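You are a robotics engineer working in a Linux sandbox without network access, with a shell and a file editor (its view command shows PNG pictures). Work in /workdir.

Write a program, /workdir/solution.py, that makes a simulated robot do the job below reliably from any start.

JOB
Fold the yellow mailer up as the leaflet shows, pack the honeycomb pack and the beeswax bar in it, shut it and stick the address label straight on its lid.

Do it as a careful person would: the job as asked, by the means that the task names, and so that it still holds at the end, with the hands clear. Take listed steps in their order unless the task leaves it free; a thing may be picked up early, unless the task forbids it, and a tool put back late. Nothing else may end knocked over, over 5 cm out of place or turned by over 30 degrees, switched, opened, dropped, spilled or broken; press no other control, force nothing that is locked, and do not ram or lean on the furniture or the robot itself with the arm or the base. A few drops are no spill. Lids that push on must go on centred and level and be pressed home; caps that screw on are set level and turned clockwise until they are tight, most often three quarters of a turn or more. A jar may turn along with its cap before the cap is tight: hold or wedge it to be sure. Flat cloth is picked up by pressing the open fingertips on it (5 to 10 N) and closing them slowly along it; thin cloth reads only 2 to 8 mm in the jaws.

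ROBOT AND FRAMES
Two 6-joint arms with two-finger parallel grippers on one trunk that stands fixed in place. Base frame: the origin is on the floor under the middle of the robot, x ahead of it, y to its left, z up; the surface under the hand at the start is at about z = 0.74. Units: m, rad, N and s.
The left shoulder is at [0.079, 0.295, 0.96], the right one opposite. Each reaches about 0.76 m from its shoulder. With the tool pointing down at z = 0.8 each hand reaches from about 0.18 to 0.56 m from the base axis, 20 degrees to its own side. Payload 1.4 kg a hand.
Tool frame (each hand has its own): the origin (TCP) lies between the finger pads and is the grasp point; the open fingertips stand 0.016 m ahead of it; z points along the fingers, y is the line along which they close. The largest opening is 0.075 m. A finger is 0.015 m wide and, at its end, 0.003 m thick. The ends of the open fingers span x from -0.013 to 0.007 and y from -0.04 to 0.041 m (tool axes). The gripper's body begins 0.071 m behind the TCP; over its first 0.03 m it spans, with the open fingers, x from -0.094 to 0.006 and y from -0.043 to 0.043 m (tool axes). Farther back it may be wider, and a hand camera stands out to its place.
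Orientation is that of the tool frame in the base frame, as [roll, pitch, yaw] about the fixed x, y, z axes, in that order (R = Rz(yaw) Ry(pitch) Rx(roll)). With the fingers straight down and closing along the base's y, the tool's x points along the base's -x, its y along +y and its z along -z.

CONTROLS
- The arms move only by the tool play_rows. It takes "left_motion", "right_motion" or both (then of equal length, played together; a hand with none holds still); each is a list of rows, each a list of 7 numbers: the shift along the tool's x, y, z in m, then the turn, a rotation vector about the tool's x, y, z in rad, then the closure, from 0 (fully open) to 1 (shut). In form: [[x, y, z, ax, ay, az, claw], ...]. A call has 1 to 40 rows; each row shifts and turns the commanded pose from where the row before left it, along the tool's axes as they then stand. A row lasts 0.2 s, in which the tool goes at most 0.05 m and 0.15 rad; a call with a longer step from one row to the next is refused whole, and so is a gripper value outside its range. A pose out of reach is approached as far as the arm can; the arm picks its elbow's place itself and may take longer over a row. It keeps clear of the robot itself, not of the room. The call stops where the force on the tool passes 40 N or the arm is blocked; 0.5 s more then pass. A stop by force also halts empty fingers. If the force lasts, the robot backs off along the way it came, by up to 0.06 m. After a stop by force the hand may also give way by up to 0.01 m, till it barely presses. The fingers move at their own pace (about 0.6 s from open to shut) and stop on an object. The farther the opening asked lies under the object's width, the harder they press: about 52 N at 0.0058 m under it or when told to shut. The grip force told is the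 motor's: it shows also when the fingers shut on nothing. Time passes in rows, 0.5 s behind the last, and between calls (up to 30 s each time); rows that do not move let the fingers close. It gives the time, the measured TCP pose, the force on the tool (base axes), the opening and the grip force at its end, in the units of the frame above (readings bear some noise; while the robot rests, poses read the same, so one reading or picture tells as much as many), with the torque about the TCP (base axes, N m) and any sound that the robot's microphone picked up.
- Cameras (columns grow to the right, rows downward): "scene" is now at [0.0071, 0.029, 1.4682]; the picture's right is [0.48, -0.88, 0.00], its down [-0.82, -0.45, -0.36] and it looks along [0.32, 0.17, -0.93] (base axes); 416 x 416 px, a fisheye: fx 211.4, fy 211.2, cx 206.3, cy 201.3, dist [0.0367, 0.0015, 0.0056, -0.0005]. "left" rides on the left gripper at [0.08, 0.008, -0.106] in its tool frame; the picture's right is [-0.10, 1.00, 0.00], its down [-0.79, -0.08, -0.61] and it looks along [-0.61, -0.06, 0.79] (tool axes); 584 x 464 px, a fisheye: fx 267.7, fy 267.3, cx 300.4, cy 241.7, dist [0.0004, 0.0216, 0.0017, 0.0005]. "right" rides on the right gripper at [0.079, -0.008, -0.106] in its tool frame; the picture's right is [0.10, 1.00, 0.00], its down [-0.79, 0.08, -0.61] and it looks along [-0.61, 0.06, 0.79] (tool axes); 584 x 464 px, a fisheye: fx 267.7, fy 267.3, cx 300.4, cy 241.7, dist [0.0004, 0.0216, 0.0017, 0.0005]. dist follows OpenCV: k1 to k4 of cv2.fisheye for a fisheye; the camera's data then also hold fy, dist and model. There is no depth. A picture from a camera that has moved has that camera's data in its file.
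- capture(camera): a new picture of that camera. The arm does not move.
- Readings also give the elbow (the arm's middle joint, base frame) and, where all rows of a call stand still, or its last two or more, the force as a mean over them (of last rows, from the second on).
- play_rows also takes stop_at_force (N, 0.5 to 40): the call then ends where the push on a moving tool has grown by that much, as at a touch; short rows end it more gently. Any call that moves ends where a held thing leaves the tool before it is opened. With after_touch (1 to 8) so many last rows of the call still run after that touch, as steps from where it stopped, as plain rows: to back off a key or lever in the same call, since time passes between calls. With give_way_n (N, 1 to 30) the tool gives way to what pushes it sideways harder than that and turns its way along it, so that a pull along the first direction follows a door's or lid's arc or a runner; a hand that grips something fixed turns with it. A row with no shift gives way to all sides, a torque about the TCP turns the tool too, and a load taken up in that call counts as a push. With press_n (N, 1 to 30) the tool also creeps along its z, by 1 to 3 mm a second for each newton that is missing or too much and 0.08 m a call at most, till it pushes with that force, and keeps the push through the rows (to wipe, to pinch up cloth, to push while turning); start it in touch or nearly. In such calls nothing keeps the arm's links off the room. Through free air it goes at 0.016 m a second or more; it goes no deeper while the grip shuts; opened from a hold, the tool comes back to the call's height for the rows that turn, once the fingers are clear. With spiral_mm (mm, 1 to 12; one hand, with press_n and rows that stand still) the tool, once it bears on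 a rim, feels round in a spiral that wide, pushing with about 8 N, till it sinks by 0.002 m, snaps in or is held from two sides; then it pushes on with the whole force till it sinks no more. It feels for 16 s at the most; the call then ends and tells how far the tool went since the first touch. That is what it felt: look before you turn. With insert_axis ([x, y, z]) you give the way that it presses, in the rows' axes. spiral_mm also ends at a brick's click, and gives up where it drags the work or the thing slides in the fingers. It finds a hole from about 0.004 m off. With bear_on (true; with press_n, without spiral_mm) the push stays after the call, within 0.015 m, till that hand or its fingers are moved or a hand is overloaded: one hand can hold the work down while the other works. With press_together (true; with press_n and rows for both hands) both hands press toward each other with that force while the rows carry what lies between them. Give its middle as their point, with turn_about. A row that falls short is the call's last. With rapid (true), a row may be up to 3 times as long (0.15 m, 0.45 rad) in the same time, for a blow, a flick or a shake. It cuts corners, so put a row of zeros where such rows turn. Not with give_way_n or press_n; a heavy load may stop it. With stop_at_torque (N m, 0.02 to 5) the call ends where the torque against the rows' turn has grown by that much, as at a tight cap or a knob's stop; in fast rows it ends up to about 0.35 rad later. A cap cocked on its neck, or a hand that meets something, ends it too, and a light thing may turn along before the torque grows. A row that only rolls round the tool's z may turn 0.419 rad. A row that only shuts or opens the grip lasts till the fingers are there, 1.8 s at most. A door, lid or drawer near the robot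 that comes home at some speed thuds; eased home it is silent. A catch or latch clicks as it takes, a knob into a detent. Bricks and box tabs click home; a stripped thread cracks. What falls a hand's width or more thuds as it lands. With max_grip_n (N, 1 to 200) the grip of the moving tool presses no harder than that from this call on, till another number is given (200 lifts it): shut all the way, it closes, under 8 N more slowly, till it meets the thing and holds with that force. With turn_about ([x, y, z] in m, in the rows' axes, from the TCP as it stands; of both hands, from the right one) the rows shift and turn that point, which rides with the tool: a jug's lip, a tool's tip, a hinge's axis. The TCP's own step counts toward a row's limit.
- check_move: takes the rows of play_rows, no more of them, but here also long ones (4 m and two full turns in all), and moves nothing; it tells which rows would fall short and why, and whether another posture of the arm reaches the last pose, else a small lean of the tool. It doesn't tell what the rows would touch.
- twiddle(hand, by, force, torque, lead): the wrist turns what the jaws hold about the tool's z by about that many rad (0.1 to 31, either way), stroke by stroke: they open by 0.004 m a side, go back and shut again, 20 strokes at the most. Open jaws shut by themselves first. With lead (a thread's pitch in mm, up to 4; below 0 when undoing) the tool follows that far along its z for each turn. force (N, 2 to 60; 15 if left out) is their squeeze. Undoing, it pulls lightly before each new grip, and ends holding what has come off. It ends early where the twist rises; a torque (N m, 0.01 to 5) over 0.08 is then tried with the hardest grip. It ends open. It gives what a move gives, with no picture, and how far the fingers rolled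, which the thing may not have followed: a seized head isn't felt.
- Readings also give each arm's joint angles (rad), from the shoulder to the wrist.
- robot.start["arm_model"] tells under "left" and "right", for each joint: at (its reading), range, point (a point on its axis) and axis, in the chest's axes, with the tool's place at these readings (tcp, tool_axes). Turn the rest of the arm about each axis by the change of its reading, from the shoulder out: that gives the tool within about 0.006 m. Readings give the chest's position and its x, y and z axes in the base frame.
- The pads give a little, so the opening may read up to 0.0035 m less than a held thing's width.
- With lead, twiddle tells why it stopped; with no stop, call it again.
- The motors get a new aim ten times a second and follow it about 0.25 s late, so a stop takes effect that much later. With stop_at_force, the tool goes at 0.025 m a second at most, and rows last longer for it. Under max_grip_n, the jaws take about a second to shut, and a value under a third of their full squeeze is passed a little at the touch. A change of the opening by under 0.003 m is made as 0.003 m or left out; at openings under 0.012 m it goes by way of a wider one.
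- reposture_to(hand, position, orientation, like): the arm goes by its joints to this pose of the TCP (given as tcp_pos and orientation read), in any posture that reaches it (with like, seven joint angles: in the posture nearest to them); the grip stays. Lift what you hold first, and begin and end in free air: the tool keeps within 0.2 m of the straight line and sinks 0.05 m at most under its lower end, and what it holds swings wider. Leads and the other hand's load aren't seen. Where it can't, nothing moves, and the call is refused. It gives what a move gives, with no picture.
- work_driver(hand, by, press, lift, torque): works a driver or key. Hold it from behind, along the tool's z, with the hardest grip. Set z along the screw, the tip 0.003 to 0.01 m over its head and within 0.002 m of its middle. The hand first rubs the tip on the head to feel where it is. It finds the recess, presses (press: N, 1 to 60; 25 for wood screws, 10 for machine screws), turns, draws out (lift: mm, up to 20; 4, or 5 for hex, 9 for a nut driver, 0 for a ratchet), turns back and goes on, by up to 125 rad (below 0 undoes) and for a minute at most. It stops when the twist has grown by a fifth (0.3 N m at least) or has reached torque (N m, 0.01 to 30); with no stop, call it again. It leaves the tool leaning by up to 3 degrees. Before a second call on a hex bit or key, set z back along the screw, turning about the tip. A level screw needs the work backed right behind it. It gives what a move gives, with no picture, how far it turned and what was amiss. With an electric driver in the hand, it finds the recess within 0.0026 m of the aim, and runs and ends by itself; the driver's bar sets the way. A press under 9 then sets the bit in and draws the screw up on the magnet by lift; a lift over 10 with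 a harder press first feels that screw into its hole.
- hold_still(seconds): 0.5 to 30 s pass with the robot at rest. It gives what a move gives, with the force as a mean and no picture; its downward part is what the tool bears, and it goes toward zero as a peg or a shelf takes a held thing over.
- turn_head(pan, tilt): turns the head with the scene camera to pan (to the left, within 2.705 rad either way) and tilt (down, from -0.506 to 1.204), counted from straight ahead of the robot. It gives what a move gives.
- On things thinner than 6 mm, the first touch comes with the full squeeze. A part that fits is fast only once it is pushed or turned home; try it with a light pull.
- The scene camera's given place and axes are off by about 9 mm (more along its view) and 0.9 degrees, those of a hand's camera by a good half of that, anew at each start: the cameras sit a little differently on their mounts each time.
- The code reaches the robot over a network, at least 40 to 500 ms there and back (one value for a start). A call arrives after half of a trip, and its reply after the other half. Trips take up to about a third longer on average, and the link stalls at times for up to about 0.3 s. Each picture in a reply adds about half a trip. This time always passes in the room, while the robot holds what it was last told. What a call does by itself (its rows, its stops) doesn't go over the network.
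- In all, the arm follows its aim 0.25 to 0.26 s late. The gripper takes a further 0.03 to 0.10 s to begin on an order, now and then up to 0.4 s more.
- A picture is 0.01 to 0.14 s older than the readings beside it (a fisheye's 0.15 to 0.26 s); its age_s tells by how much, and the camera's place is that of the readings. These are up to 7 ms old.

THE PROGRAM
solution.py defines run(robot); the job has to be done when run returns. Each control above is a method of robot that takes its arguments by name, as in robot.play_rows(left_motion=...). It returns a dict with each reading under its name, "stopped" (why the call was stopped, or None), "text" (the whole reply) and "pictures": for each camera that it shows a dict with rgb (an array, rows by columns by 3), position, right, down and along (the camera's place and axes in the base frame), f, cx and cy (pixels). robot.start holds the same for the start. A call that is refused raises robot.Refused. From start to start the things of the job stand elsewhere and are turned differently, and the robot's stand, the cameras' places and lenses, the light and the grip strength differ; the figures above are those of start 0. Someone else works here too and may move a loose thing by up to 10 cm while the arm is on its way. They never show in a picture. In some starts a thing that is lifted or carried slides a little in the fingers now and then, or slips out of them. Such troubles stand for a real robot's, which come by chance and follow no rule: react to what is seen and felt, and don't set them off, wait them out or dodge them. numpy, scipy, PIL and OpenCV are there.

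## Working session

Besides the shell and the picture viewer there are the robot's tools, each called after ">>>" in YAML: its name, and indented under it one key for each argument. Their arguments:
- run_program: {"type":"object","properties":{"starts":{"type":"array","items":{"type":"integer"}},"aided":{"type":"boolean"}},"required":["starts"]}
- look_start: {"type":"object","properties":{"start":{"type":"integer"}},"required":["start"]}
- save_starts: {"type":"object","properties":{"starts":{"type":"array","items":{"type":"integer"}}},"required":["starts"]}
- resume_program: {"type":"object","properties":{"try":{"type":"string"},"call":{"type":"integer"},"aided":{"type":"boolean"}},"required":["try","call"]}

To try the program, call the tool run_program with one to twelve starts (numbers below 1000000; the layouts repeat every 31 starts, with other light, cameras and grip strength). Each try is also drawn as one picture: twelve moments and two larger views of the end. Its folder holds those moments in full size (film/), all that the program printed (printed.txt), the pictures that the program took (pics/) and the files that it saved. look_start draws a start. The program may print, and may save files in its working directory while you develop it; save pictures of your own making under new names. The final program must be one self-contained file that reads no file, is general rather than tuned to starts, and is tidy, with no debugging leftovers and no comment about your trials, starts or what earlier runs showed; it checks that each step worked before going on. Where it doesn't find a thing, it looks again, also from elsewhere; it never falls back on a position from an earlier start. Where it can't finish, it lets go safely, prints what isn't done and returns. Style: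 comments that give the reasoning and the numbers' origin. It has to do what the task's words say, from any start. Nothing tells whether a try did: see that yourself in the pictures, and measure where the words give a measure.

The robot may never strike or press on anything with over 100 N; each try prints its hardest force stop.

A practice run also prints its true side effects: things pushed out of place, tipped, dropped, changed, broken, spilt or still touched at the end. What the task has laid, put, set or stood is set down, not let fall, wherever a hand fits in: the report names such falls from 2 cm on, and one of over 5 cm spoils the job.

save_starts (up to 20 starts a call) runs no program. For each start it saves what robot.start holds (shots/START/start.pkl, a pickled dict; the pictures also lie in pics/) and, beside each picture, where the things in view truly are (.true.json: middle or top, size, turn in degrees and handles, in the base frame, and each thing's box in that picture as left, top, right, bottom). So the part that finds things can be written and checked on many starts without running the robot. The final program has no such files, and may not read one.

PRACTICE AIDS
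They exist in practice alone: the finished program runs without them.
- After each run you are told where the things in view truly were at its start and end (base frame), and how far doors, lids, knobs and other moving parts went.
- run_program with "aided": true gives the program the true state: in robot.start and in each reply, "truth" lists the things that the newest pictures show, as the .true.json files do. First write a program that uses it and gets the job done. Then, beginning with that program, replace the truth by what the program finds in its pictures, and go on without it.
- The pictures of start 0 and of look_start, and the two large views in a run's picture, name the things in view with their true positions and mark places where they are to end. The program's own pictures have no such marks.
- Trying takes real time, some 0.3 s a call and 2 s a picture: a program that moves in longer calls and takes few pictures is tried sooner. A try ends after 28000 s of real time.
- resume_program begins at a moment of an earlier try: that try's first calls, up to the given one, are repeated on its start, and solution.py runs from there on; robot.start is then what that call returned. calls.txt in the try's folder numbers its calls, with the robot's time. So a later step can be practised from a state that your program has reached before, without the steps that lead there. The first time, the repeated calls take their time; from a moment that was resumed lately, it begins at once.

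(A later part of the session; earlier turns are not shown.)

```bash
cd /workdir/dev; sed -n 431,860p p_job.py
```

```text
    def slide(self, station="lid", metres=0.025, degrees=6):
        """Unless the box is that near a station, pinch its left wall and slide it there."""
        goal = self.stations[station]
        if not near(self.box, goal, metres, degrees):
            self.pinch("left", self.on_wall(self.box), 0.045)
            self.rig.go("left", self.on_wall(goal).but(claw=1), step=0.012, turn=0.05, rest=1)
            self.box = self.box.at(goal.x, goal.y, goal.yaw)
            self.show("carried", "left")  # dev
            self.look()

    def right_wall(self):
        """The hand needs more room for this than for the flat work, so the box may first have to get away from the feeder."""
        self.slide("roll", 0.012, 3)
        self.crack_side("right")
        self.pinch("left", self.on_wall(self.box), 0.045)
        self.roll("right")

    # ---- the goods

    def grips(self, thing, opening):
        """Ways to hold a thing across its width, by pitch and by the side the camera is on."""
        return {(pitch, way): Aim(thing.p(0, 0, 7), rz(thing.yaw) @ tool(Y, way * X, 0, pitch), claw(opening), TIP + [0.006, 0, 0])
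                for pitch in range(0, 41, 8) for way in (1, -1)}

    def nudge(self, name):
        """Draw a thing that no grip reaches toward the middle of the left arm's range, with a fingertip on its top."""
        thing, shoulder = self.things[name], self.arms["left"].point[0]
        top = thing.p(0, 0, thing.size[2])
        free = np.minimum(self.table.clearance([self.box] + [other for key, other in self.things.items() if key != name]), self.table.inside)
        end = min((top + rz(turn) @ X * far for turn in range(0, 360, 15) for far in (0.05, 0.08, 0.11)),
                  key=lambda p: abs(np.linalg.norm((p - shoulder)[:2]) - 0.37) + 0.1 * np.linalg.norm(p - top)
                  + 5 * max(0.05 - look_up(free, np.linspace(top, p, 8)[3:]).min(), 0))
        over, start, stop, off = self.room("left", but=[name]).best(self.pressing("left", [top + UP * 0.025, top, end, end + UP * 0.025]))
        self.travel("left", over)
        self.press("left", start, 5)
        push = 5 * (SLIDING * unit(end - top) - UP)
        self.rig.go("left", start.but(push=push), stop.but(push=push), stop.but(push=-UP * 5), stop, off, step=0.012)
        self.things[name] = thing.at(*end[:2], thing.yaw)
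        self.show("nudged", "left")  # dev

    def take(self, name, goal, over):
        """Grip a thing so that it can be put at the goal. Gives the kind of grip for that."""
        arm, thing = self.arms["left"], self.things[name]
        takes, puts = self.grips(thing, 75), self.grips(goal, thing.size[1] + 10)
        try:
            first, second = self.room("left", but=[name]).best(
                ((a, b) for a in takes for b in puts if a[0] == b[0]),
                lambda pair: [takes[pair[0]], puts[pair[1]], takes[pair[0]].but(UP * 0.045), puts[pair[1]].but(UP * over)], 0.3)
        except Upset:
            self.nudge(name)
            raise
        print("grip", first, second)  # dev
        # a last look from just above, since the thing may have been moved meanwhile
        self.travel("left", takes[first].but(UP * 0.045), rest=1)
        seen = self.spot(self.eyes.view("left"), name, 0.04)
        if seen is None or not near(seen, thing, 0.02, 15, 180):
            raise Upset(f"the {name} is not where it was")
        seen.yaw = thing.yaw + (seen.yaw - thing.yaw + 90) % 180 - 90
        take = self.grips(seen, 75)[first]
        self.rig.go("left", take.but(UP * 0.04), take, step=0.012, rest=1)
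        self.rig.go("left", take.but(claw=1), rest=5, max_grip_n=25)
        self.show("taken", "left")  # dev
        if not 12 < arm.width * 1000 < thing.size[1] + 3:
            self.rig.go("left", take, take, take, take.but(UP * 0.045), step=0.015, max_grip_n=200)
            raise Upset(f"the fingers have missed the {name}")
        arm.load, self.origins["left"] = (seen.points() - take.tip()) @ take.R + TIP, arm.aim
        del self.things[name]
        self.rig.go("left", arm.aim.but(UP * 0.015), step=0.012)
        return second

    def put(self, name, goal, grip, over):
        arm, put = self.arms["left"], self.grips(goal, goal.size[1] + 10)[grip]

        def check():
            self.show("carrying", "left")  # dev
            if arm.width < 0.012:
                arm.load = Arm.load
                self.rig.go("left", arm.aim.but(UP * 0.04), max_grip_n=200)
                raise Upset(f"the {name} has slipped out of the fingers")

        check()
        self.travel("left", put.but(UP * over, claw=1))
        check()
        self.confirm()
        self.rig.go("left", put.but(UP * 0.012, claw=1), step=0.015)
        self.rig.go("left", put.but(claw=1), step=0.005, rest=1)
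        arm.load, self.things[name] = Arm.load, goal
        self.show("down", "left")  # dev
        self.rig.go("left", put, rest=2, max_grip_n=200)
        self.rig.go("left", put.but(UP * max(over, 0.04)), step=0.015)

    def shift(self, name, goal, over):
        """Set a thing down at goal(), coming from a height over it."""
        for _ in range(7):
            try:
                if name in self.things:
                    grip = self.take(name, goal(), over)
                return self.put(name, goal(), grip, over)
            except Upset as upset:
                print("AGAIN", upset)  # dev
                view = self.look()
                if not len(self.arms["left"].load):
                    self.find(name, view)
        raise Unfinished(f"the {name} could not be moved")

    def pack(self):
        """The goods lie side by side, lengthwise from front to back, clear of where the wings and the tuck flap come down."""
        for name, x in (("bar", 42), ("pack", -30)):
            self.attempt(self.slide)
            self.shift(name, lambda: Thing(*self.box.p(x, 4, 0)[:2], self.box.yaw + 90, THINGS[name][0], TABLE + CARD / 1000), 0.072)
        self.look()

    # ---- the lid

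    def on_lid(self, side, x, y, z, opening):
        """The hand comes from its own side, with the blades' sloping edges about upright, astride the plane of the upright lid."""
        return Aim(self.box.p(SIGN[side] * x, y, z), self.box.R @ tool(Y, SIGN[side] * X, 0, 50), claw(opening), TIP - [0.006, 0, 0])

    def wing(self, side):
        """The front finger goes round the wing's crease; the other then lies behind the lid, and the jaws finish the fold."""
        self.slide()
        box, s, holder = self.box, SIGN[side], OTHER[side]

        def aim(angle, force=0.0, reach=35):
            c, n = np.cos(np.radians(angle)), np.sin(np.radians(angle))
            y = 59 - reach * n - CARD / 2
            opening = min(55, 59 + CARD / 2 - y + (167 - angle) / 3.5)
            return self.on_lid(side, 87 + reach * c, y + opening / 2, 136, opening).but(push=box.R @ [-s * n, -c, 0] * force)

        def both(*path):
            # the hand that pinches the lid's top takes up the push and its moment
            grip = self.arms[holder].aim
            back = [grip.but(push=-aim.push, twist=cross(aim.push, aim.p - grip.p)) for aim in path]
            self.rig.move({side: path, holder: back}, step=0.008)
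            self.show("wing", side)  # dev

        self.pinch(holder, self.on_lid(holder, 55, 59, 160, 40), 0.075)
        self.travel(side, aim(-16, 0, 75))
        self.rig.go(side, aim(-35, 0, 43), step=0.015)
        both(aim(-12, 1.5), *[aim(angle, 3) for angle in (8, 35, 65, 95, 120, 140)], aim(155, 2), aim(167, 0, 34))
        self.rig.wait(4)
        both(aim(150, 0, 31), aim(125, 0, 30), aim(100, 0, 30), aim(60, 0, 33), aim(30, 0, 60))
        box.angles[side + " wing"] = 90
        self.let_go(holder, 0.075)

    def hold_rim(self):
        """The right hand bears on the middle of its wall, which loads both corners and so keeps the box from turning."""
        R = self.box.R @ tool(-X, -Y, 30, 10)
        rim = Aim(self.box.p(96, 5, 60), R, 1, corner(R))
        self.travel("right", rim.but(UP * 0.015))
        self.confirm()
        self.press("right", rim, 18)

    def tuck(self):
        """Fold the tuck flap as far as the wrist turns, so that a fingertip can later rest on it."""
        self.slide()
        box, grip = self.box, self.on_lid("left", 45, 59, 205, 40)
        turned = lambda angle: grip.but(claw=1).turned(box.p(0, 59, 174), rot(box.R @ X * np.radians(angle)))
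        self.hold_rim()
        last = self.room("left", but=["tuck"]).best(range(86, 59, -2), lambda angle: [turned(angle)])
        self.pinch("left", grip, 0.04)
        self.rig.go("left", *[turned(angle) for angle in np.linspace(0, last, 10)], step=0.012)
        self.show(f"tuck {last}", "left")  # dev
        self.check_pinch("left")
        self.rig.wait(4)
        self.most["tuck"], box.angles["tuck"] = last + 3, sprung(last + 3)
        self.rig.go("left", *[turned(angle) for angle in np.linspace(last, box.angles["tuck"], 5)], step=0.015)
        self.let_go("left", 0.04)

    def on_tuck(self, place, lid, tuck, off=0.0):
        """The front finger of the open hand on the tuck flap's outside, with the force that holds both creases there.
        place: where along the flap, and the hand's pitch."""
        box, (x, pitch) = self.box, place
        R, angles, moments, levers = box.R @ tool(Y, -X, 15, pitch), {"lid": lid, "tuck": tuck}, [], []
        p = box.on("tuck", (x, 231.7 + 39, -CARD / 2 - off), angles)[0]
        # a crease is a spring from its rest to the farthest that it has been folded, and yields there at about 1 N mm a mm
        for name, strength in (("lid", 0.175), ("tuck", 0.16)):
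            most = max(self.most[name], angles[name], 13)
            moments.append(strength * max(angles[name] - sprung(most), 0) / (most - sprung(most)))
            levers.append(cross(box.R @ X, p - box.on(name, (x, PANELS[name][1][1], 0), angles)[0]))
        return Aim(p, R, claw(72), fingertip(R, box.R @ -Y, 72), np.linalg.lstsq(levers, moments, rcond=None)[0] * (off == 0))

    def on_top(self, place, lid, radius, opening, force=0.0, off=0.0, lean=3):
        """The back finger on the lid's top."""
        p, axes = self.box.on("lid", (place[0], 117 + radius, -CARD / 2 - off), {"lid": lid})
        R = self.box.R @ tool(Y, -X, lean, place[1])
        return Aim(p, R, claw(opening), fingertip(R, self.box.R @ Y, opening), axes[:, 2] * force)

    def resting(self):
        return sprung(self.most["lid"]), sprung(self.most["tuck"])

    def felt(self):
        """The flap's angle, as told by how near to the lid's crease the fingertip on it is (law of cosines)."""
        span = np.linalg.norm((self.box.local(self.arms["left"].where()) - [0, 59, 59.3])[1:])
        return np.degrees(np.arccos(np.clip((span ** 2 - 114.7 ** 2 - 39 ** 2) / (2 * 114.7 * 39), -1, 1))) + 1

    def lead(self, place, *stages, until=180):
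        """The fingertip sticks to the flap by friction, so its place sets both creases, as long as neither is eased.
        The arm is soft, so after each stage the aims are shifted by what the hand has missed. It ends early at a flap's angle (until)."""
        arm, back, bias = self.arms["left"], self.box.R @ Y, 0.0
        self.rig.go("left", self.on_tuck(place, *self.resting(), 12), rest=1)
        for stage in ([(*self.resting(), 1), *stages[0]], *stages[1:]):
            aims = [self.on_tuck(place, *angles) for angles in stage]
            self.rig.go("left", *[aim.but(back * bias) for aim in aims], step=0.008)
            self.show(f"lead {stage[-1]} {bias * 1000:.0f} felt {self.felt():.0f}", "left")  # dev
            self.most = {name: max(self.most[name], angle) for name, angle in zip(("lid", "tuck"), stage[-1])}
            if self.felt() >= until:
                return
            # with no flap to bear on, the push carries the finger on
            missed = (aims[-1].p - arm.where()) @ back
            if missed + bias < -0.014:
                self.leave_tuck(place)
                raise Upset("the finger has slipped off the tuck flap")
            bias = np.clip(bias + 0.6 * missed, -0.02, 0.02)

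    def leave_tuck(self, place):
        """Out to the front first and then up, in case the finger has got under the flap."""
        aim, z = self.on_tuck(place, 0, 0, 1), self.box.local(self.arms["left"].where())[2]
        self.rig.go("left", *[aim.but(p=self.box.p(place[0], *at)) for at in ((-92, max(z, 75)), (-92, 165), (-50, 195))], step=0.02, rest=1)
        self.box.angles.update(zip(("lid", "tuck"), self.resting()))

    def soften(self, place):
        """A finger would slip against new creases. So first the flap is folded farther, and then the lid, with the flap outside."""
        if self.most["tuck"] < 100:
            # from about 112 degrees on, the finger would slide off the flap's end
            self.lead(place, [(6, 45, 0.1), (13, 50), (18, 62), (23, 78), (26, 85)], [(27, 92)], [(28, 99)], [(29, 105)], [(30, 110)], until=101)
            self.most["tuck"] = np.clip(self.felt(), 101, 110)
            self.rig.wait(2)
            # the way back keeps in front of the flap's end, in case that has sprung past the finger
            eased = self.on_tuck(place, 27, 80, 2)
            self.rig.go("left", eased, *[eased.but(p=self.box.p(place[0], *at)) for at in ((-50, 175), (-45, 215))], step=0.015)
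        if self.most["lid"] < 80:
            lid, shut = self.resting()[0], lambda lid, force=0, off=0: self.on_top(place, lid, 88, 0, force, off + 3, 0)
            behind = shut(lid, 0, 18)
            self.rig.go("left", behind.but(p=self.box.p(place[0], 45, 225)), rest=2)
            self.rig.go("left", behind.but(UP * 0.04), behind, shut(lid, 0, 4), *[shut(a, 2.3) for a in np.linspace(lid + 5, 85, 9)], step=0.012)
            self.show("soft", "left")  # dev
            self.rig.wait(6)
            # the soft arm stays 4 degrees short, and a fold that is held sets like a quick one that goes 9 degrees farther
            self.most["lid"] = 90
            self.rig.go("left", *[shut(a) for a in np.linspace(78, 48, 4)], shut(48, 0, 45), step=0.02)
            self.rig.go("left", self.on_tuck(place, *self.resting(), 30))

    def close(self):
        """The flap's end passes inside the front wall if it is folded by over 103 degrees when the lid is at 63; 118 leaves 14 mm."""
        if self.most["lid"] == 0:
            self.slide()
        box = self.box
        self.hold_rim()
        place = self.room("left", but=PANELS).best(itertools.product((15, 5, -5, -15, -25), (15, 25)),
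                                                   lambda place: [self.on_tuck(place, *at) for at in ((*self.resting(), 14), (40, 110), (69, 119))])
        print("close", place)  # dev
        self.travel("left", self.on_tuck(place, *self.resting(), 14))
        self.soften(place)
        lid = self.resting()[0]
        self.lead(place, *[[(max(a, lid + 3), b)] for a, b in ((48, 68), (50, 80), (51, 92), (52, 105), (53, 113), (55, 117), (60, 118), (65, 119), (69, 119))])
        # The jaws narrow till the back finger bears on the lid, so the flap's end is under the wall's rim even if the front one has slid.
        last, R = self.arms["left"].aim, box.R @ tool(Y, -X, 12, place[1])
        self.rig.go("left", *[last.but(R=R, claw=claw(opening), at=fingertip(R, box.R @ -Y, opening)) for opening in np.linspace(68, 55, 5)], rest=1)
        self.show("cupped", "left")  # dev
        # the flap then springs against the wall's inside, and friction keeps it down
        self.rig.go("left", *[self.on_top(place, lid, radius, opening, 4, 0, lean) for lid, radius, opening, lean
                              in ((78, 55, 55, 10), (80, 55, 61, 7), (82, 55, 67, 4), (84, 57, 72, 3))], step=0.008, rest=1)
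        self.show("down", "left")  # dev
        self.stow("right")
        self.rig.go("left", self.on_top(place, 90, 60, 72), self.on_top(place, 90, 60, 72, 10), step=0.005, rest=10)
        self.show("home", "left")  # dev
        self.rig.go("left", self.on_top(place, 90, 60, 72), self.on_top(place, 90, 60, 72, 0, 25), step=0.01)
        # seen from above, a lid that has sprung up hides in the box's outline; the hand's camera sees it from the side
        self.most["lid"] = 98
        self.leave_tuck(place)
        shut = self.locate(self.eyes.view(), box.at(box.x, box.y, box.yaw, lid=90, tuck=90))[0]
        view, self.box = self.eyes.view("left"), box.at(shut.x, shut.y, shut.yaw)
        print("shut?", view.agreement(shut), view.agreement(self.box))  # dev
        if view.agreement(shut) < max(view.agreement(self.box), 0):
            raise Upset("the lid has sprung up again")
        self.box = shut

    # ---- the label

    def carry(self, goal):
        """The shut box is too wide for the jaws, so the hands squeeze it between their fingertips, low on its ends, and slide it."""
        box, paths = self.box, {}
        way = np.array([goal.x - box.x, goal.y - box.y, (goal.yaw - box.yaw + 180) % 360 - 180])
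        poses = [box.at(*(way * part + [box.x, box.y, box.yaw])) for part in np.linspace(0, 1, 7)]
        places = [(poses[0], 125), *[(pose, 102) for pose in poses], (poses[-1], 125)]
        for hand, s in SIGN.items():
            turns = [tool(-s * X, -Y, lean, pitch) for lean in (30, 22) for pitch in (10, 20, 0, 30, 40, -10)]
            paths[hand] = self.room(hand, beside=[], but=PANELS).best([Aim(pose.p(s * x, 0, 20), pose.R @ R, 1) for pose, x in places] for R in turns)
            self.travel(hand, paths[hand][0])
        self.confirm()
        # the table holds each end back with about 1 N, which a squeeze of 5 N passes on by friction
        pushes = {hand: [b.but(push=pose.R @ X * -5 * SIGN[hand] + (b.p - a.p) / max(np.linalg.norm(b.p - a.p), 0.002))
                         for pose, a, b in zip(poses, path[1:2] + path[1:], path[1:])] for hand, path in paths.items()}
        self.rig.move({hand: [path[1], *pushes[hand]] for hand, path in paths.items()}, step=0.01, turn=0.06, rest=1)
        self.box = poses[-1]
        self.show("turned", *HANDS)  # dev
        self.rig.move({hand: path[-2:] for hand, path in paths.items()}, step=0.015)

    def turn_box(self):
        """With the label's length pointing at the right shoulder, that wrist can lay it with the camera on either side, and the
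        arms do not cross. 6 degrees short of that is the middle of the wrist's range."""
        lid = self.stations["lid"]
        ahead, left = (lid.p(0, 0, 0) - self.arms["right"].point[0])[:2]
        goal = lid.at(lid.x, lid.y, np.degrees(np.arctan2(left, ahead)) - 96)
        for _ in range(4):
            if not near(self.box, goal, 0.025, 7):
                with contextlib.suppress(Upset):
                    self.carry(goal)
                self.look()

    def on_label(self, label, way, y, z, tilt, opening=0):
        """The hand at a label's free end, pointing along it and down by tilt, one finger over the other."""
        return Aim(label.p(0, y, z), rz(label.yaw) @ tool(Y, way * X, 90 - tilt), claw(opening))

    def address(self):
        """The label's place on the shut lid, as the leaflet shows it."""
        x, y, top = self.box.p(21, -2, 61)
        return Thing(x, y, self.box.yaw, THINGS["label"][0], top)

    def peel(self, deeper):
        """The label's end stands out over the feeder's bar: the lower finger goes under it and bends it up, and the hand
        draws it off upward. Gives the side that the camera is on."""
        arm, view = self.arms["right"], self.look()

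        def path(label, way, tilt):
            s, c = np.sin(np.radians(tilt)), np.cos(np.radians(tilt))
            lower = lambda y, z, opening: self.on_label(label, way, y + s * opening / 2, z + c * opening / 2, tilt, opening)
            # The lower fingertip passes 9 mm clear of the label's end, goes level under it, and then round the bar, 24 mm from that end.
            start = lower(-40 - (9 - 10 * c) / s, -10, 44)
            curl = np.r_[np.linspace((deeper - 31, -10, 44), (deeper - 29, 1, 28), 5), np.linspace((deeper - 29, 1, 28), (-23, 11, 12), 5)[1:]]
            return [start.but(-start.R[:, 2] * 0.04), start] + [lower(*at) for at in (*curl, (-20, 14, 0), (-23, 28, 0), (-30, 50, 0), (-30, 90, 0))]

        feeder, label = self.find("feeder", view), self.find("label", view)
        label.yaw += 180 * (rz(label.yaw)[:2, 1] @ [feeder.x - label.x, feeder.y - label.y] < 0)
        way, tilt = self.room("right", but=["label", "feeder"]).best(
            ((way, tilt) for tilt in (45, 50, 40, 55, 35, 60, 65) for way in (1, -1)),
            lambda how: [path(label, *how)[k] for k in (0, 1, 2, 11, 14)] + [self.on_label(self.address(), how[0], -25, 10, 40)])
        print("peel", way, tilt)  # dev
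        self.travel("right", path(label, way, tilt)[0], rest=2)
        seen = self.spot(self.eyes.view("right"), "label", 0.04)
        if seen is None or not near(seen, label, 0.015, 10, 180):
            raise Upset("the label is not where it was")
        seen.yaw = label.yaw + (seen.yaw - label.yaw + 90) % 180 - 90
        aims = path(seen, way, tilt)
        self.rig.go("right", *aims[:2], step=0.012, rest=1)
        self.rig.go("right", aims[2], step=0.005, rest=1)
        self.rig.go("right", *aims[3:11], rest=1)
        # jaws that snap shut would wrench at the part that still sticks
        self.rig.go("right", aims[11], rest=5, max_grip_n=7)
        self.show("shut", "right")  # dev
        self.rig.go("right", *aims[12:], step=0.006, rest=1)
        self.show("peeled", "right")  # dev
        del self.things["label"]
        arm.load, self.origins["right"] = block(np.linspace(-25, 25, 6), (0,), np.linspace(20, 82, 7)) / 1000, aims[12]
        return way

    def lay(self, way):
        """The far end goes down first and sticks; the hand then lowers the rest, and the other hand pins it while the fingers leave."""
        arm, place, tilt = self.arms["right"], self.address(), 40
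        # the label in the hand: its shift across, how far it stands out of the fingers, its turn and its droop
        held = np.array([0, 66, 0, 4.0])
        steep = lambda: held[1] * np.sin(np.radians(tilt + held[3])) * 0.97

        def grip(z, hover=0.0):
            # with the far end in its place and the fingers z over the lid; the label bends, which shortens it a little
            aim = self.on_label(place, way, 40 - np.sqrt(held[1] ** 2 - 1.15 * z * z), z + hover, tilt)
            normal = aim.R[:, 1] * np.sign(aim.R[2, 1])
            return aim.but(place.p(-held[0], 0, 0) - place.p(0, 0, 0), R=rot(normal * -np.radians(held[2])) @ aim.R)

        def sheet(x):
            tip, R = arm.pose()
            normal = R[:, 1] * np.sign(R[2, 1])
            corners = block((-25, 25), (x[1] - 80, x[1]), (0, 0.2)) @ (rz(x[2]) @ rx(-x[3])).T + [x[0], 0, 0]
            return [tip + corners @ [cross(R[:, 2], normal), R[:, 2], normal] / 1000]

        self.travel("right", grip(steep(), 25))
        load, arm.load = arm.load, Arm.load
        turns = [self.box.R @ tool(rz(yaw) @ Y, rz(yaw) @ -X, 0, pitch) for pitch in (30, 40, 50) for yaw in (0, -15, -30)]
        dab = self.room("left", beside=[grip(8).but(claw=claw(14))], but=PANELS).best(
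            (Aim(place.p(0, 24, 0), R, 1, TIP + [0.006, 0, 0]) for R in turns), lambda aim: [aim, aim.but(-aim.R[:, 2] * 0.05)])
        arm.load = load
        self.travel("left", dab.but(-dab.R[:, 2] * 0.11 + self.box.R @ Y * 0.02, claw=0), rest=1)
        self.confirm()
        view = self.eyes.view("left")
        change, _, found = view.fit(lambda x: sheet(held + x), [4, 5, 8, 8], "white", (25, 15, 8, 4, 2))
        held += change
        # The label was taken straight and by its middle, and the hands are known to each other only within 6 mm
        # and 3 degrees. So only what goes beyond that counts as a slide in the fingers.
        held[[0, 2]] -= np.clip(held[[0, 2]], [-6, -3], [6, 3])
        self.measured(view, sheet(held), held, found)  # dev
        arm.load = Arm.load
        if found < 0.3:
            raise Upset("the label is not in the hand")
        self.rig.go("right", grip(steep(), 15), grip(steep()), grip(25), grip(10), step=0.004, rest=1)
        self.show("laid", "right")  # dev
        self.rig.go("left", dab.but(-dab.R[:, 2] * 0.02), rest=1)
        self.press("left", dab, 12)
        free = arm.aim.but(arm.aim.R[:, 1] * np.sign(arm.aim.R[2, 1]) * 0.006, claw=claw(12))
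        self.rig.go("right", free, rest=2)
        self.rig.go("right", free.but(self.box.R @ -Y * 0.04), step=0.004)
        self.show("back", "right")  # dev
        self.stow("right")
        # from the part that sticks outward, so that no blister is left
        for y in (10, -3, -15, -26, -35, 35):
            slack, spot = self.arms["left"].aim.but(push=np.zeros(3)), dab.but(p=place.p(0, y, 0))
            self.rig.go("left", slack, slack.but(UP * 0.014), spot.but(UP * 0.012), step=0.012)
            self.press("left", spot, 10)

    def label(self):
        way = None
        for deeper in (0, 3, -3, 6, 0):
            try:
                if not len(self.arms["right"].load):
                    way = self.peel(deeper)
                self.lay(way)
            except Upset as upset:
                print("RETRY", upset)  # dev
                self.look()
                continue
            view = self.look()
            self.things["label"] = self.address()
            seen = self.spot(view, "label", 0.08)
            if seen and near(seen, self.address(), 0.02, 6, 180):
                return
            raise Unfinished("the label does not lie straight in its place")
        raise Unfinished("the label could not be taken")
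```

```bash
cd /workdir/dev; cat lg.sh sm.sh; W=220 ./lg.sh 64:42 tuck | tail -50
```

```text
# compact log of a run: lg.sh RUN:START [from-stage [to-stage]] 
d=$(ls -d /workdir/runs/$(printf %03d ${1%%:*})_start${1##*:})
awk -v a="${2:-find}" -v b="${3:-zzz}" '/^== /{if(p&&s==b)exit; s=$2; if(s==a)p=1} p' $d/log.txt | grep -v "${X:-^pitch\|^hold\| let \|located$}" | sed -E 's/([0-9])\.[0-9]? /\1 /g; s/([0-9])\.[0-9]?\]/\1]/g; s/\[ +/[/g; s/ +/ /g; s/ \]/]/g; s/ w0 g3[0-9]//g; s/np.float64//g' | cut -c1-${W:-190}
# sm.sh RUN : anomalies of all starts of a run, by stage
for d in /workdir/runs/$(printf %03d $1)_start*; do echo "--- ${d##*start}: $(awk '/^== /{s=$2; if(s=="DONE")print "DONE",$3; next} /RETRY|AGAIN|FAILED|tight|stopped|MOVED|nudged|out of reach|>> /{ if($0 !~ /heard: click(, click)*$/) print s":"$0}' $d/log.txt | sed -E 's/np.float64//g; s/ +/ /g; s/stopped: stopped in row [0-9]+//; s/\(the readings.*//; s/approached as far as the arm can//' | cut -c1-${W:-120} | uniq | tr '\n' ';')"; done
== tuck 880 395 1295
305 touch r:[95 6 57] lag[-0 1 5] F[1 -1 5] w0 g42 M(-4,-3,0)
306 press r:[98 4 52] lag[2 -0 -2] F[1 -0 20] w0 g42 M(-4,-3,0)
309 pinched l:[-46 58 204] lag[-1 -0 -0] F[-0 -3 -0] w2 g57 M(-4,-3,0) lid=-2 tuck=2
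310 tuck 78 l:[-45 27 182] lag[-0 -1 1] F[-4 -0 3] w2 g57 M(-3,-3,0) tilt1 tuck=80
 look (417,70,-90) err(3.8,3.8,-0.6) found0.91 moved(-4,-4,1) Rt90/82
317 done M(-4,-4,1) tuck=44
== close 925 413 1359
320 touch r:[96 8 56] lag[0 3 4] F[1 -0 4] w0 g41 M(-4,-4,0)
321 press r:[100 5 51] lag[4 0 -1] F[1 1 18] w0 g42 M(-4,-4,0)
close (-5, 25)
324 lead (26, 85) 0 felt 86 l:[-5 -26 149] lag[-0 2 0] F[1 3 4] M(-4,-4,0) back=91 lid=23 tuck=90
325 lead (27, 92) -1 felt 90 l:[-5 -27 145] lag[-0 1 1] F[-1 -1 5] M(-4,-4,0) tuck=93
326 lead (28, 99) -1 felt 96 l:[-6 -27 139] lag[-1 0 1] F[0 0 4] M(-4,-4,0) lid=26 tuck=101
327 lead (29, 105) -1 felt 101 l:[-6 -26 135] lag[-1 -0 1] F[-1 -2 5] M(-4,-4,0) tuck=105
328 lead (30, 110) -0 felt 107 l:[-7 -26 130] lag[-2 -1 0] F[-1 -2 4] M(-4,-3,0) lid=29 tuck=111
 MOVED pack [0.4081, 0.0954, 0.756] 180 -> [0.3271, 0.0937, 0.756] -175 0
 MOVED bar [0.4187, 0.0255, 0.753] -0 -> [0.3447, 0.0238, 0.753] 4 0
332 soft l:[-5 -26 71] lag[0 1 -0] F[-0 -0 2] w0 g42 M(-4,-82,5) lid=21 tuck=62
337 lead (49.199999999999996, 68) 0 felt 75 l:[-1 -55 122] lag[3 7 4] F[-0 1 3] M(-4,-84,7) lid=27
338 lead (50, 80) -4 felt 87 l:[-0 -51 113] lag[4 12 4] F[-0 1 4] M(-4,-85,7) lid=28
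339 lead (51, 92) -9 felt 99 l:[-0 -47 106] lag[4 16 5] F[-0 0 2] M(-4,-93,7) tilt9 lid=20
 MOVED pack [0.3211, 0.0936, 0.759] -174 -> [0.2541, 0.095, 0.72] -177 37
 MOVED bar [0.3407, 0.0238, 0.758] 6 -> [0.2547, 0.025, 0.716] 2 37
 look (274,72,-76) err(-1.0,-34.8,-12.8) found0.24 moved(-5,-147,15) lid46/10 tuck56/74 Rt90/82
 look (274,72,-76) err(-1.5,-34.2,-12.5) found0.24 moved(-5,-147,15) lid46/10 tuck56/74 Rt90/82
 look (274,72,-76) err(1.5,-36.8,-12.6) found0.27 moved(-5,-147,15) lid46/10 tuck56/74 Rt90/82
 look (274,72,-76) err(9.7,-1.8,-12.9) found0.28 moved(-5,-147,15) lid46/10 tuck56/74 Rt90/82
FAILED Unfinished('the mailer was not found')
```

```bash
cd /workdir/dev; for d in ../runs/064_start* ../runs/063_start*; do echo $d; sed -n '/^== tuck/,/^== turn/p' $d/log.txt | grep -E "^[0-9]+ (touch|press|more) r" | cut -c1-150; done
```

```text
../runs/064_start101
../runs/064_start146
303 touch r:[96.1  1.5 57.7] lag[ 0.1 -3.5  5.7] F[ 3.2 -0.9  8.5] w0.0 g40
304 press r:[99.3 -1.1 53.6] lag[ 3.3 -6.1 -2.2] F[ 2.1 -0.9 23.7] w0.0 g40
318 touch r:[96.7  2.  57.7] lag[ 0.7 -3.   5.7] F[ 3.4  0.3 10.5] w0.0 g40
319 press r:[99.9 -0.5 54.1] lag[ 3.9 -5.5 -2.1] F[ 1.7 -0.1 21.1] w0.0 g40
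../runs/064_start15
370 touch r:[94.5  6.7 56.6] lag[-1.5  1.7  4.6] F[ 3.2 -0.4  8.2] w0.0 g42 M(-4,-2,0)
371 press r:[97.4  3.8 52.9] lag[ 1.4 -1.2 -1.8] F[ 1.9 -0.2 21.2] w0.0 g43 M(-4,-2,0)
385 touch r:[94.8  5.  57. ] lag[-1.2  0.   5. ] F[ 4.2 -2.  10.6] w0.0 g42 M(-2,-2,-0)
386 press r:[97.5  2.4 53.8] lag[ 1.5 -2.6 -1.8] F[ 3.2 -0.3 22. ] w0.0 g42 M(-2,-2,-0)
../runs/064_start17
332 touch r:[94.4  5.6 58.9] lag[-1.6  0.6  6.9] F[ 4.3 -1.1  9.5] w0.0 g44 M(-2,-0,0)
333 press r:[97.9  2.3 54.5] lag[ 1.9 -2.7 -2.7] F[ 1.3  1.4 20.2] w0.0 g45 M(-2,-0,0)
347 touch r:[94.9  3.8 58.9] lag[-1.1 -1.2  6.9] F[ 4.2 -2.  11.3] w0.0 g44 M(-2,-1,0)
348 press r:[97.7  1.7 55.5] lag[ 1.7 -3.3 -2. ] F[ 2.8 -1.1 19.9] w0.0 g45 M(-2,-1,0)
../runs/064_start21
315 touch r:[93.4  4.8 57.9] lag[-2.6 -0.2  5.9] F[ 4.5 -1.2 11.5] w0.0 g40
316 press r:[96.5  3.  54. ] lag[ 0.5 -2.  -2.6] F[ 0.9  0.1 22. ] w0.0 g40 Rt=85 Ri=95
330 touch r:[96.1  5.3 57.3] lag[0.1 0.3 5.3] F[ 4.8 -0.5 10.7] w0.0 g40
331 press r:[99.   2.6 53. ] lag[ 3.  -2.4 -2.8] F[ 2.6  0.9 23.6] w0.0 g40
../runs/064_start213
353 touch r:[91.4  3.3 53.8] lag[-4.6 -1.7  1.8] F[ 0.1 -1.   3.6] w0.0 g46 M(1,-1,1) front=90
354 press r:[94.9  1.2 47.7] lag[-1.1 -3.8 -3.2] F[-3.1  0.5 17.5] w0.0 g45 M(1,-1,1) Rt=95 Ri=86
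368 touch r:[93.2  3.8 55.9] lag[-2.8 -1.2  3.9] F[ 2.3 -0.6  7.8] w0.0 g46 M(-1,-2,1)
369 press r:[96.7 -0.2 50.7] lag[ 0.7 -5.2 -3.1] F[ 3.4 -0.1 23.8] w0.0 g46 M(-1,-2,1)
../runs/064_start23
../runs/064_start312
369 touch r:[95.1  4.2 58.8] lag[-0.9 -0.8  6.8] F[ 1.4 -0.4  5.6] w0.0 g42 M(-0,-3,-0)
370 press r:[98.2  1.9 55.1] lag[ 2.2 -3.1 -1.2] F[ 0.6  1.4 19.5] w0.0 g41 M(-0,-3,-0)
384 touch r:[95.4  3.9 58.7] lag[-0.6 -1.1  6.7] F[0.5 0.1 6.4] w0.0 g42 M(-0,-3,0)
385 press r:[98.4  1.8 54.8] lag[ 2.4 -3.2 -1.5] F[-0.3  1.4 18.9] w0.0 g42 M(0,-3,0)
../runs/064_start40
../runs/064_start419
304 touch r:[94.6  3.8 57.8] lag[-1.4 -1.2  5.8] F[ 2.7 -0.9  8.9] w0.0 g38 M(0,-2,-0)
305 press r:[97.3  1.7 54. ] lag[ 1.3 -3.3 -1.9] F[ 1.9  0.3 20.9] w0.0 g38 M(0,-2,-0) Rt=87 Ri=93
319 touch r:[94.5  4.9 57.4] lag[-1.5 -0.1  5.4] F[ 3.  -0.3  8.2] w0.0 g37 M(0,-2,-1)
320 press r:[97.9  2.2 53.3] lag[ 1.9 -2.8 -2.2] F[ 1.2  0.8 20.6] w0.0 g38 M(0,-2,-1)
../runs/064_start42
305 touch r:[95.3  6.8 57.2] lag[-0.7  1.8  5.2] F[ 1.1 -1.1  5.2] w0.0 g42 M(-4,-3,0)
306 press r:[98.1  4.6 52.5] lag[ 2.1 -0.4 -2.1] F[ 1.2 -0.5 20. ] w0.0 g42 M(-4,-3,0)
320 touch r:[96.5  8.1 56. ] lag[0.5 3.1 4. ] F[ 1.  -0.1  4.2] w0.0 g41 M(-4,-4,0)
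321 press r:[100.3   5.8  51.7] lag[ 4.3  0.8 -1.5] F[ 1.6  1.3 18.4] w0.0 g42 M(-4,-4,0)
../runs/064_start44
326 touch r:[95.2  6.7 58.8] lag[-0.8  1.7  6.8] F[ 3.4 -3.9  7.2] w0.0 g36
327 press r:[98.8  5.1 55.5] lag[ 2.8  0.1 -1.1] F[ 0.7 -0.1 18.4] w0.0 g36 M(-0,-2,0)
341 touch r:[94.3  7.8 59.6] lag[-1.7  2.8  7.6] F[1.8 0.6 5.8] w0.0 g36 M(-0,-2,0)
342 press r:[97.8  5.7 55.2] lag[ 1.8  0.7 -2. ] F[-0.4  0.2 19.6] w0.0 g36 M(-0,-2,0)
../runs/063_start15
../runs/063_start17
361 touch r:[95.1  3.5 59.4] lag[-0.9 -1.5  7.4] F[ 3.2  1.4 10.4] w0.0 g44 front=90
362 press r:[99.4  1.9 56.2] lag[ 3.4 -3.1 -1.7] F[ 0.8  0.4 19.8] w0.0 g43 M(-2,0,1)
376 touch r:[96.4  4.3 59.2] lag[ 0.4 -0.7  7.2] F[ 6.1 -4.1  9.1] w0.0 g43 M(-2,-1,1)
377 press r:[99.5  2.1 55.8] lag[ 3.5 -2.9 -1.6] F[ 1.2  1.7 19.7] w0.0 g44 M(-2,-1,1)
../runs/063_start18
324 touch r:[97.5  5.6 58.9] lag[1.5 0.6 6.9] F[ 4.4 -1.6  9.4] w0.0 g44
325 press r:[100.4   3.5  55.7] lag[ 4.4 -1.5 -1.4] F[-0.   1.3 19.4] w0.0 g44
339 touch r:[96.3  4.6 59.4] lag[ 0.3 -0.4  7.4] F[ 3.4  1.6 10.4] w0.0 g44
340 press r:[99.6  2.7 55.7] lag[ 3.6 -2.3 -2.2] F[-0.6  1.9 18.7] w0.0 g44 Ri=95
../runs/063_start20
368 touch r:[94.7  4.5 57.3] lag[-1.3 -0.5  5.3] F[ 5.6 -3.   9. ] w0.0 g39 M(-1,-1,0)
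369 press r:[97.6  2.2 53.9] lag[ 1.6 -2.8 -1.6] F[ 1.8  0.5 20.3] w0.0 g38 M(-1,-1,0)
383 touch r:[94.6  3.7 57.6] lag[-1.4 -1.3  5.6] F[ 2.9 -0.4  8.5] w0.0 g38 M(0,-2,0)
384 press r:[97.5  0.8 53. ] lag[ 1.5 -4.2 -2.7] F[ 3.   0.6 22.7] w0.0 g39 M(0,-2,0) Ri=96
../runs/063_start21
../runs/063_start23
../runs/063_start24
310 touch r:[93.   3.6 57.9] lag[-3.  -1.4  5.9] F[ 4.6 -1.4 10.8] w0.0 g36
311 press r:[96.   2.1 53.5] lag[-0.  -2.9 -2.9] F[ 0.2  1.1 19.8] w0.0 g37 Rt=94 Ri=86
325 touch r:[92.8  5.1 57.4] lag[-3.2  0.1  5.4] F[ 4.3 -1.   9.5] w0.0 g37
326 press r:[96.   3.6 53.6] lag[-0.  -1.4 -2.1] F[ 1.3  0.1 20. ] w0.0 g37
../runs/063_start26
322 touch r:[92.8  5.9 57.1] lag[-3.2  0.9  5.1] F[ 5.4 -3.2  9.6] w0.0 g39
323 press r:[95.9  3.3 52.5] lag[-0.1 -1.7 -2.9] F[ 1.1 -0.6 21.4] w0.0 g38 Rt=94 Ri=86
337 touch r:[93.1  5.9 56.8] lag[-2.9  0.9  4.8] F[ 4.6 -1.9  9.7] w0.0 g39 M(0,-2,-0)
338 press r:[96.7  2.5 52.2] lag[ 0.7 -2.5 -2.9] F[ 1.9 -0.2 22.1] w0.0 g38 M(0,-2,-0)
../runs/063_start28
317 touch r:[94.1  5.8 58.7] lag[-1.9  0.8  6.7] F[ 2.4 -2.5  7.6] w0.0 g41
318 press r:[98.   4.3 54.8] lag[ 2.  -0.7 -1.8] F[-1.5  0.8 18.7] w0.0 g41
332 touch r:[93.5  4.9 58.8] lag[-2.5 -0.1  6.8] F[ 1.4 -0.5  6.8] w0.0 g41
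333 press r:[96.7  3.3 55.1] lag[ 0.7 -1.7 -1.5] F[-0.7  0.1 18.2] w0.0 g41 Rt=88 Ri=91
../runs/063_start29
323 touch r:[93.6  3.3 58.5] lag[-2.4 -1.7  6.5] F[ 5.  -1.1 11.8] w0.0 g38
324 press r:[95.8  0.5 54.4] lag[-0.2 -4.5 -2.9] F[ 1.7  0.3 20.9] w0.0 g38 Rt=94 Ri=86
338 touch r:[92.8  2.3 57.8] lag[-3.2 -2.7  5.8] F[ 4.3 -1.7 10.3] w0.0 g38
339 press r:[96.4 -1.2 53.6] lag[ 0.4 -6.2 -2.6] F[ 0.6 -0.1 21.4] w0.0 g38
../runs/063_start4
300 touch r:[96.4  7.  57.3] lag[0.4 2.  5.3] F[ 3.1 -0.8  6.8] w0.0 g37 M(-2,-1,-0)
301 press r:[99.5  4.  53.2] lag[ 3.5 -1.  -1.9] F[ 0.2  0.9 20.8] w0.0 g36 M(-2,-1,-0)
315 touch r:[95.4  4.5 58.1] lag[-0.6 -0.5  6.1] F[2.3 0.8 8.4] w0.0 g36 M(-1,-1,-0)
316 press r:[98.6  2.5 54.7] lag[ 2.6 -2.5 -1.5] F[ 1.  -0.9 19.4] w0.0 g36 M(-1,-1,-0)
../runs/063_start6
344 touch r:[93.4  3.  57.9] lag[-2.6 -2.   5.9] F[ 3.8 -1.3  8.5] w0.0 g37
345 press r:[95.7 -0.3 54.7] lag[-0.3 -5.3 -1.3] F[ 1.7  0.7 20.2] w0.0 g37
359 touch r:[92.8  3.  58.2] lag[-3.2 -2.   6.2] F[ 2.6 -0.4  7.5] w0.0 g37
360 press r:[95.3  0.2 54.9] lag[-0.7 -4.8 -1.2] F[ 1.5  0.5 19.4] w0.0 g38
```

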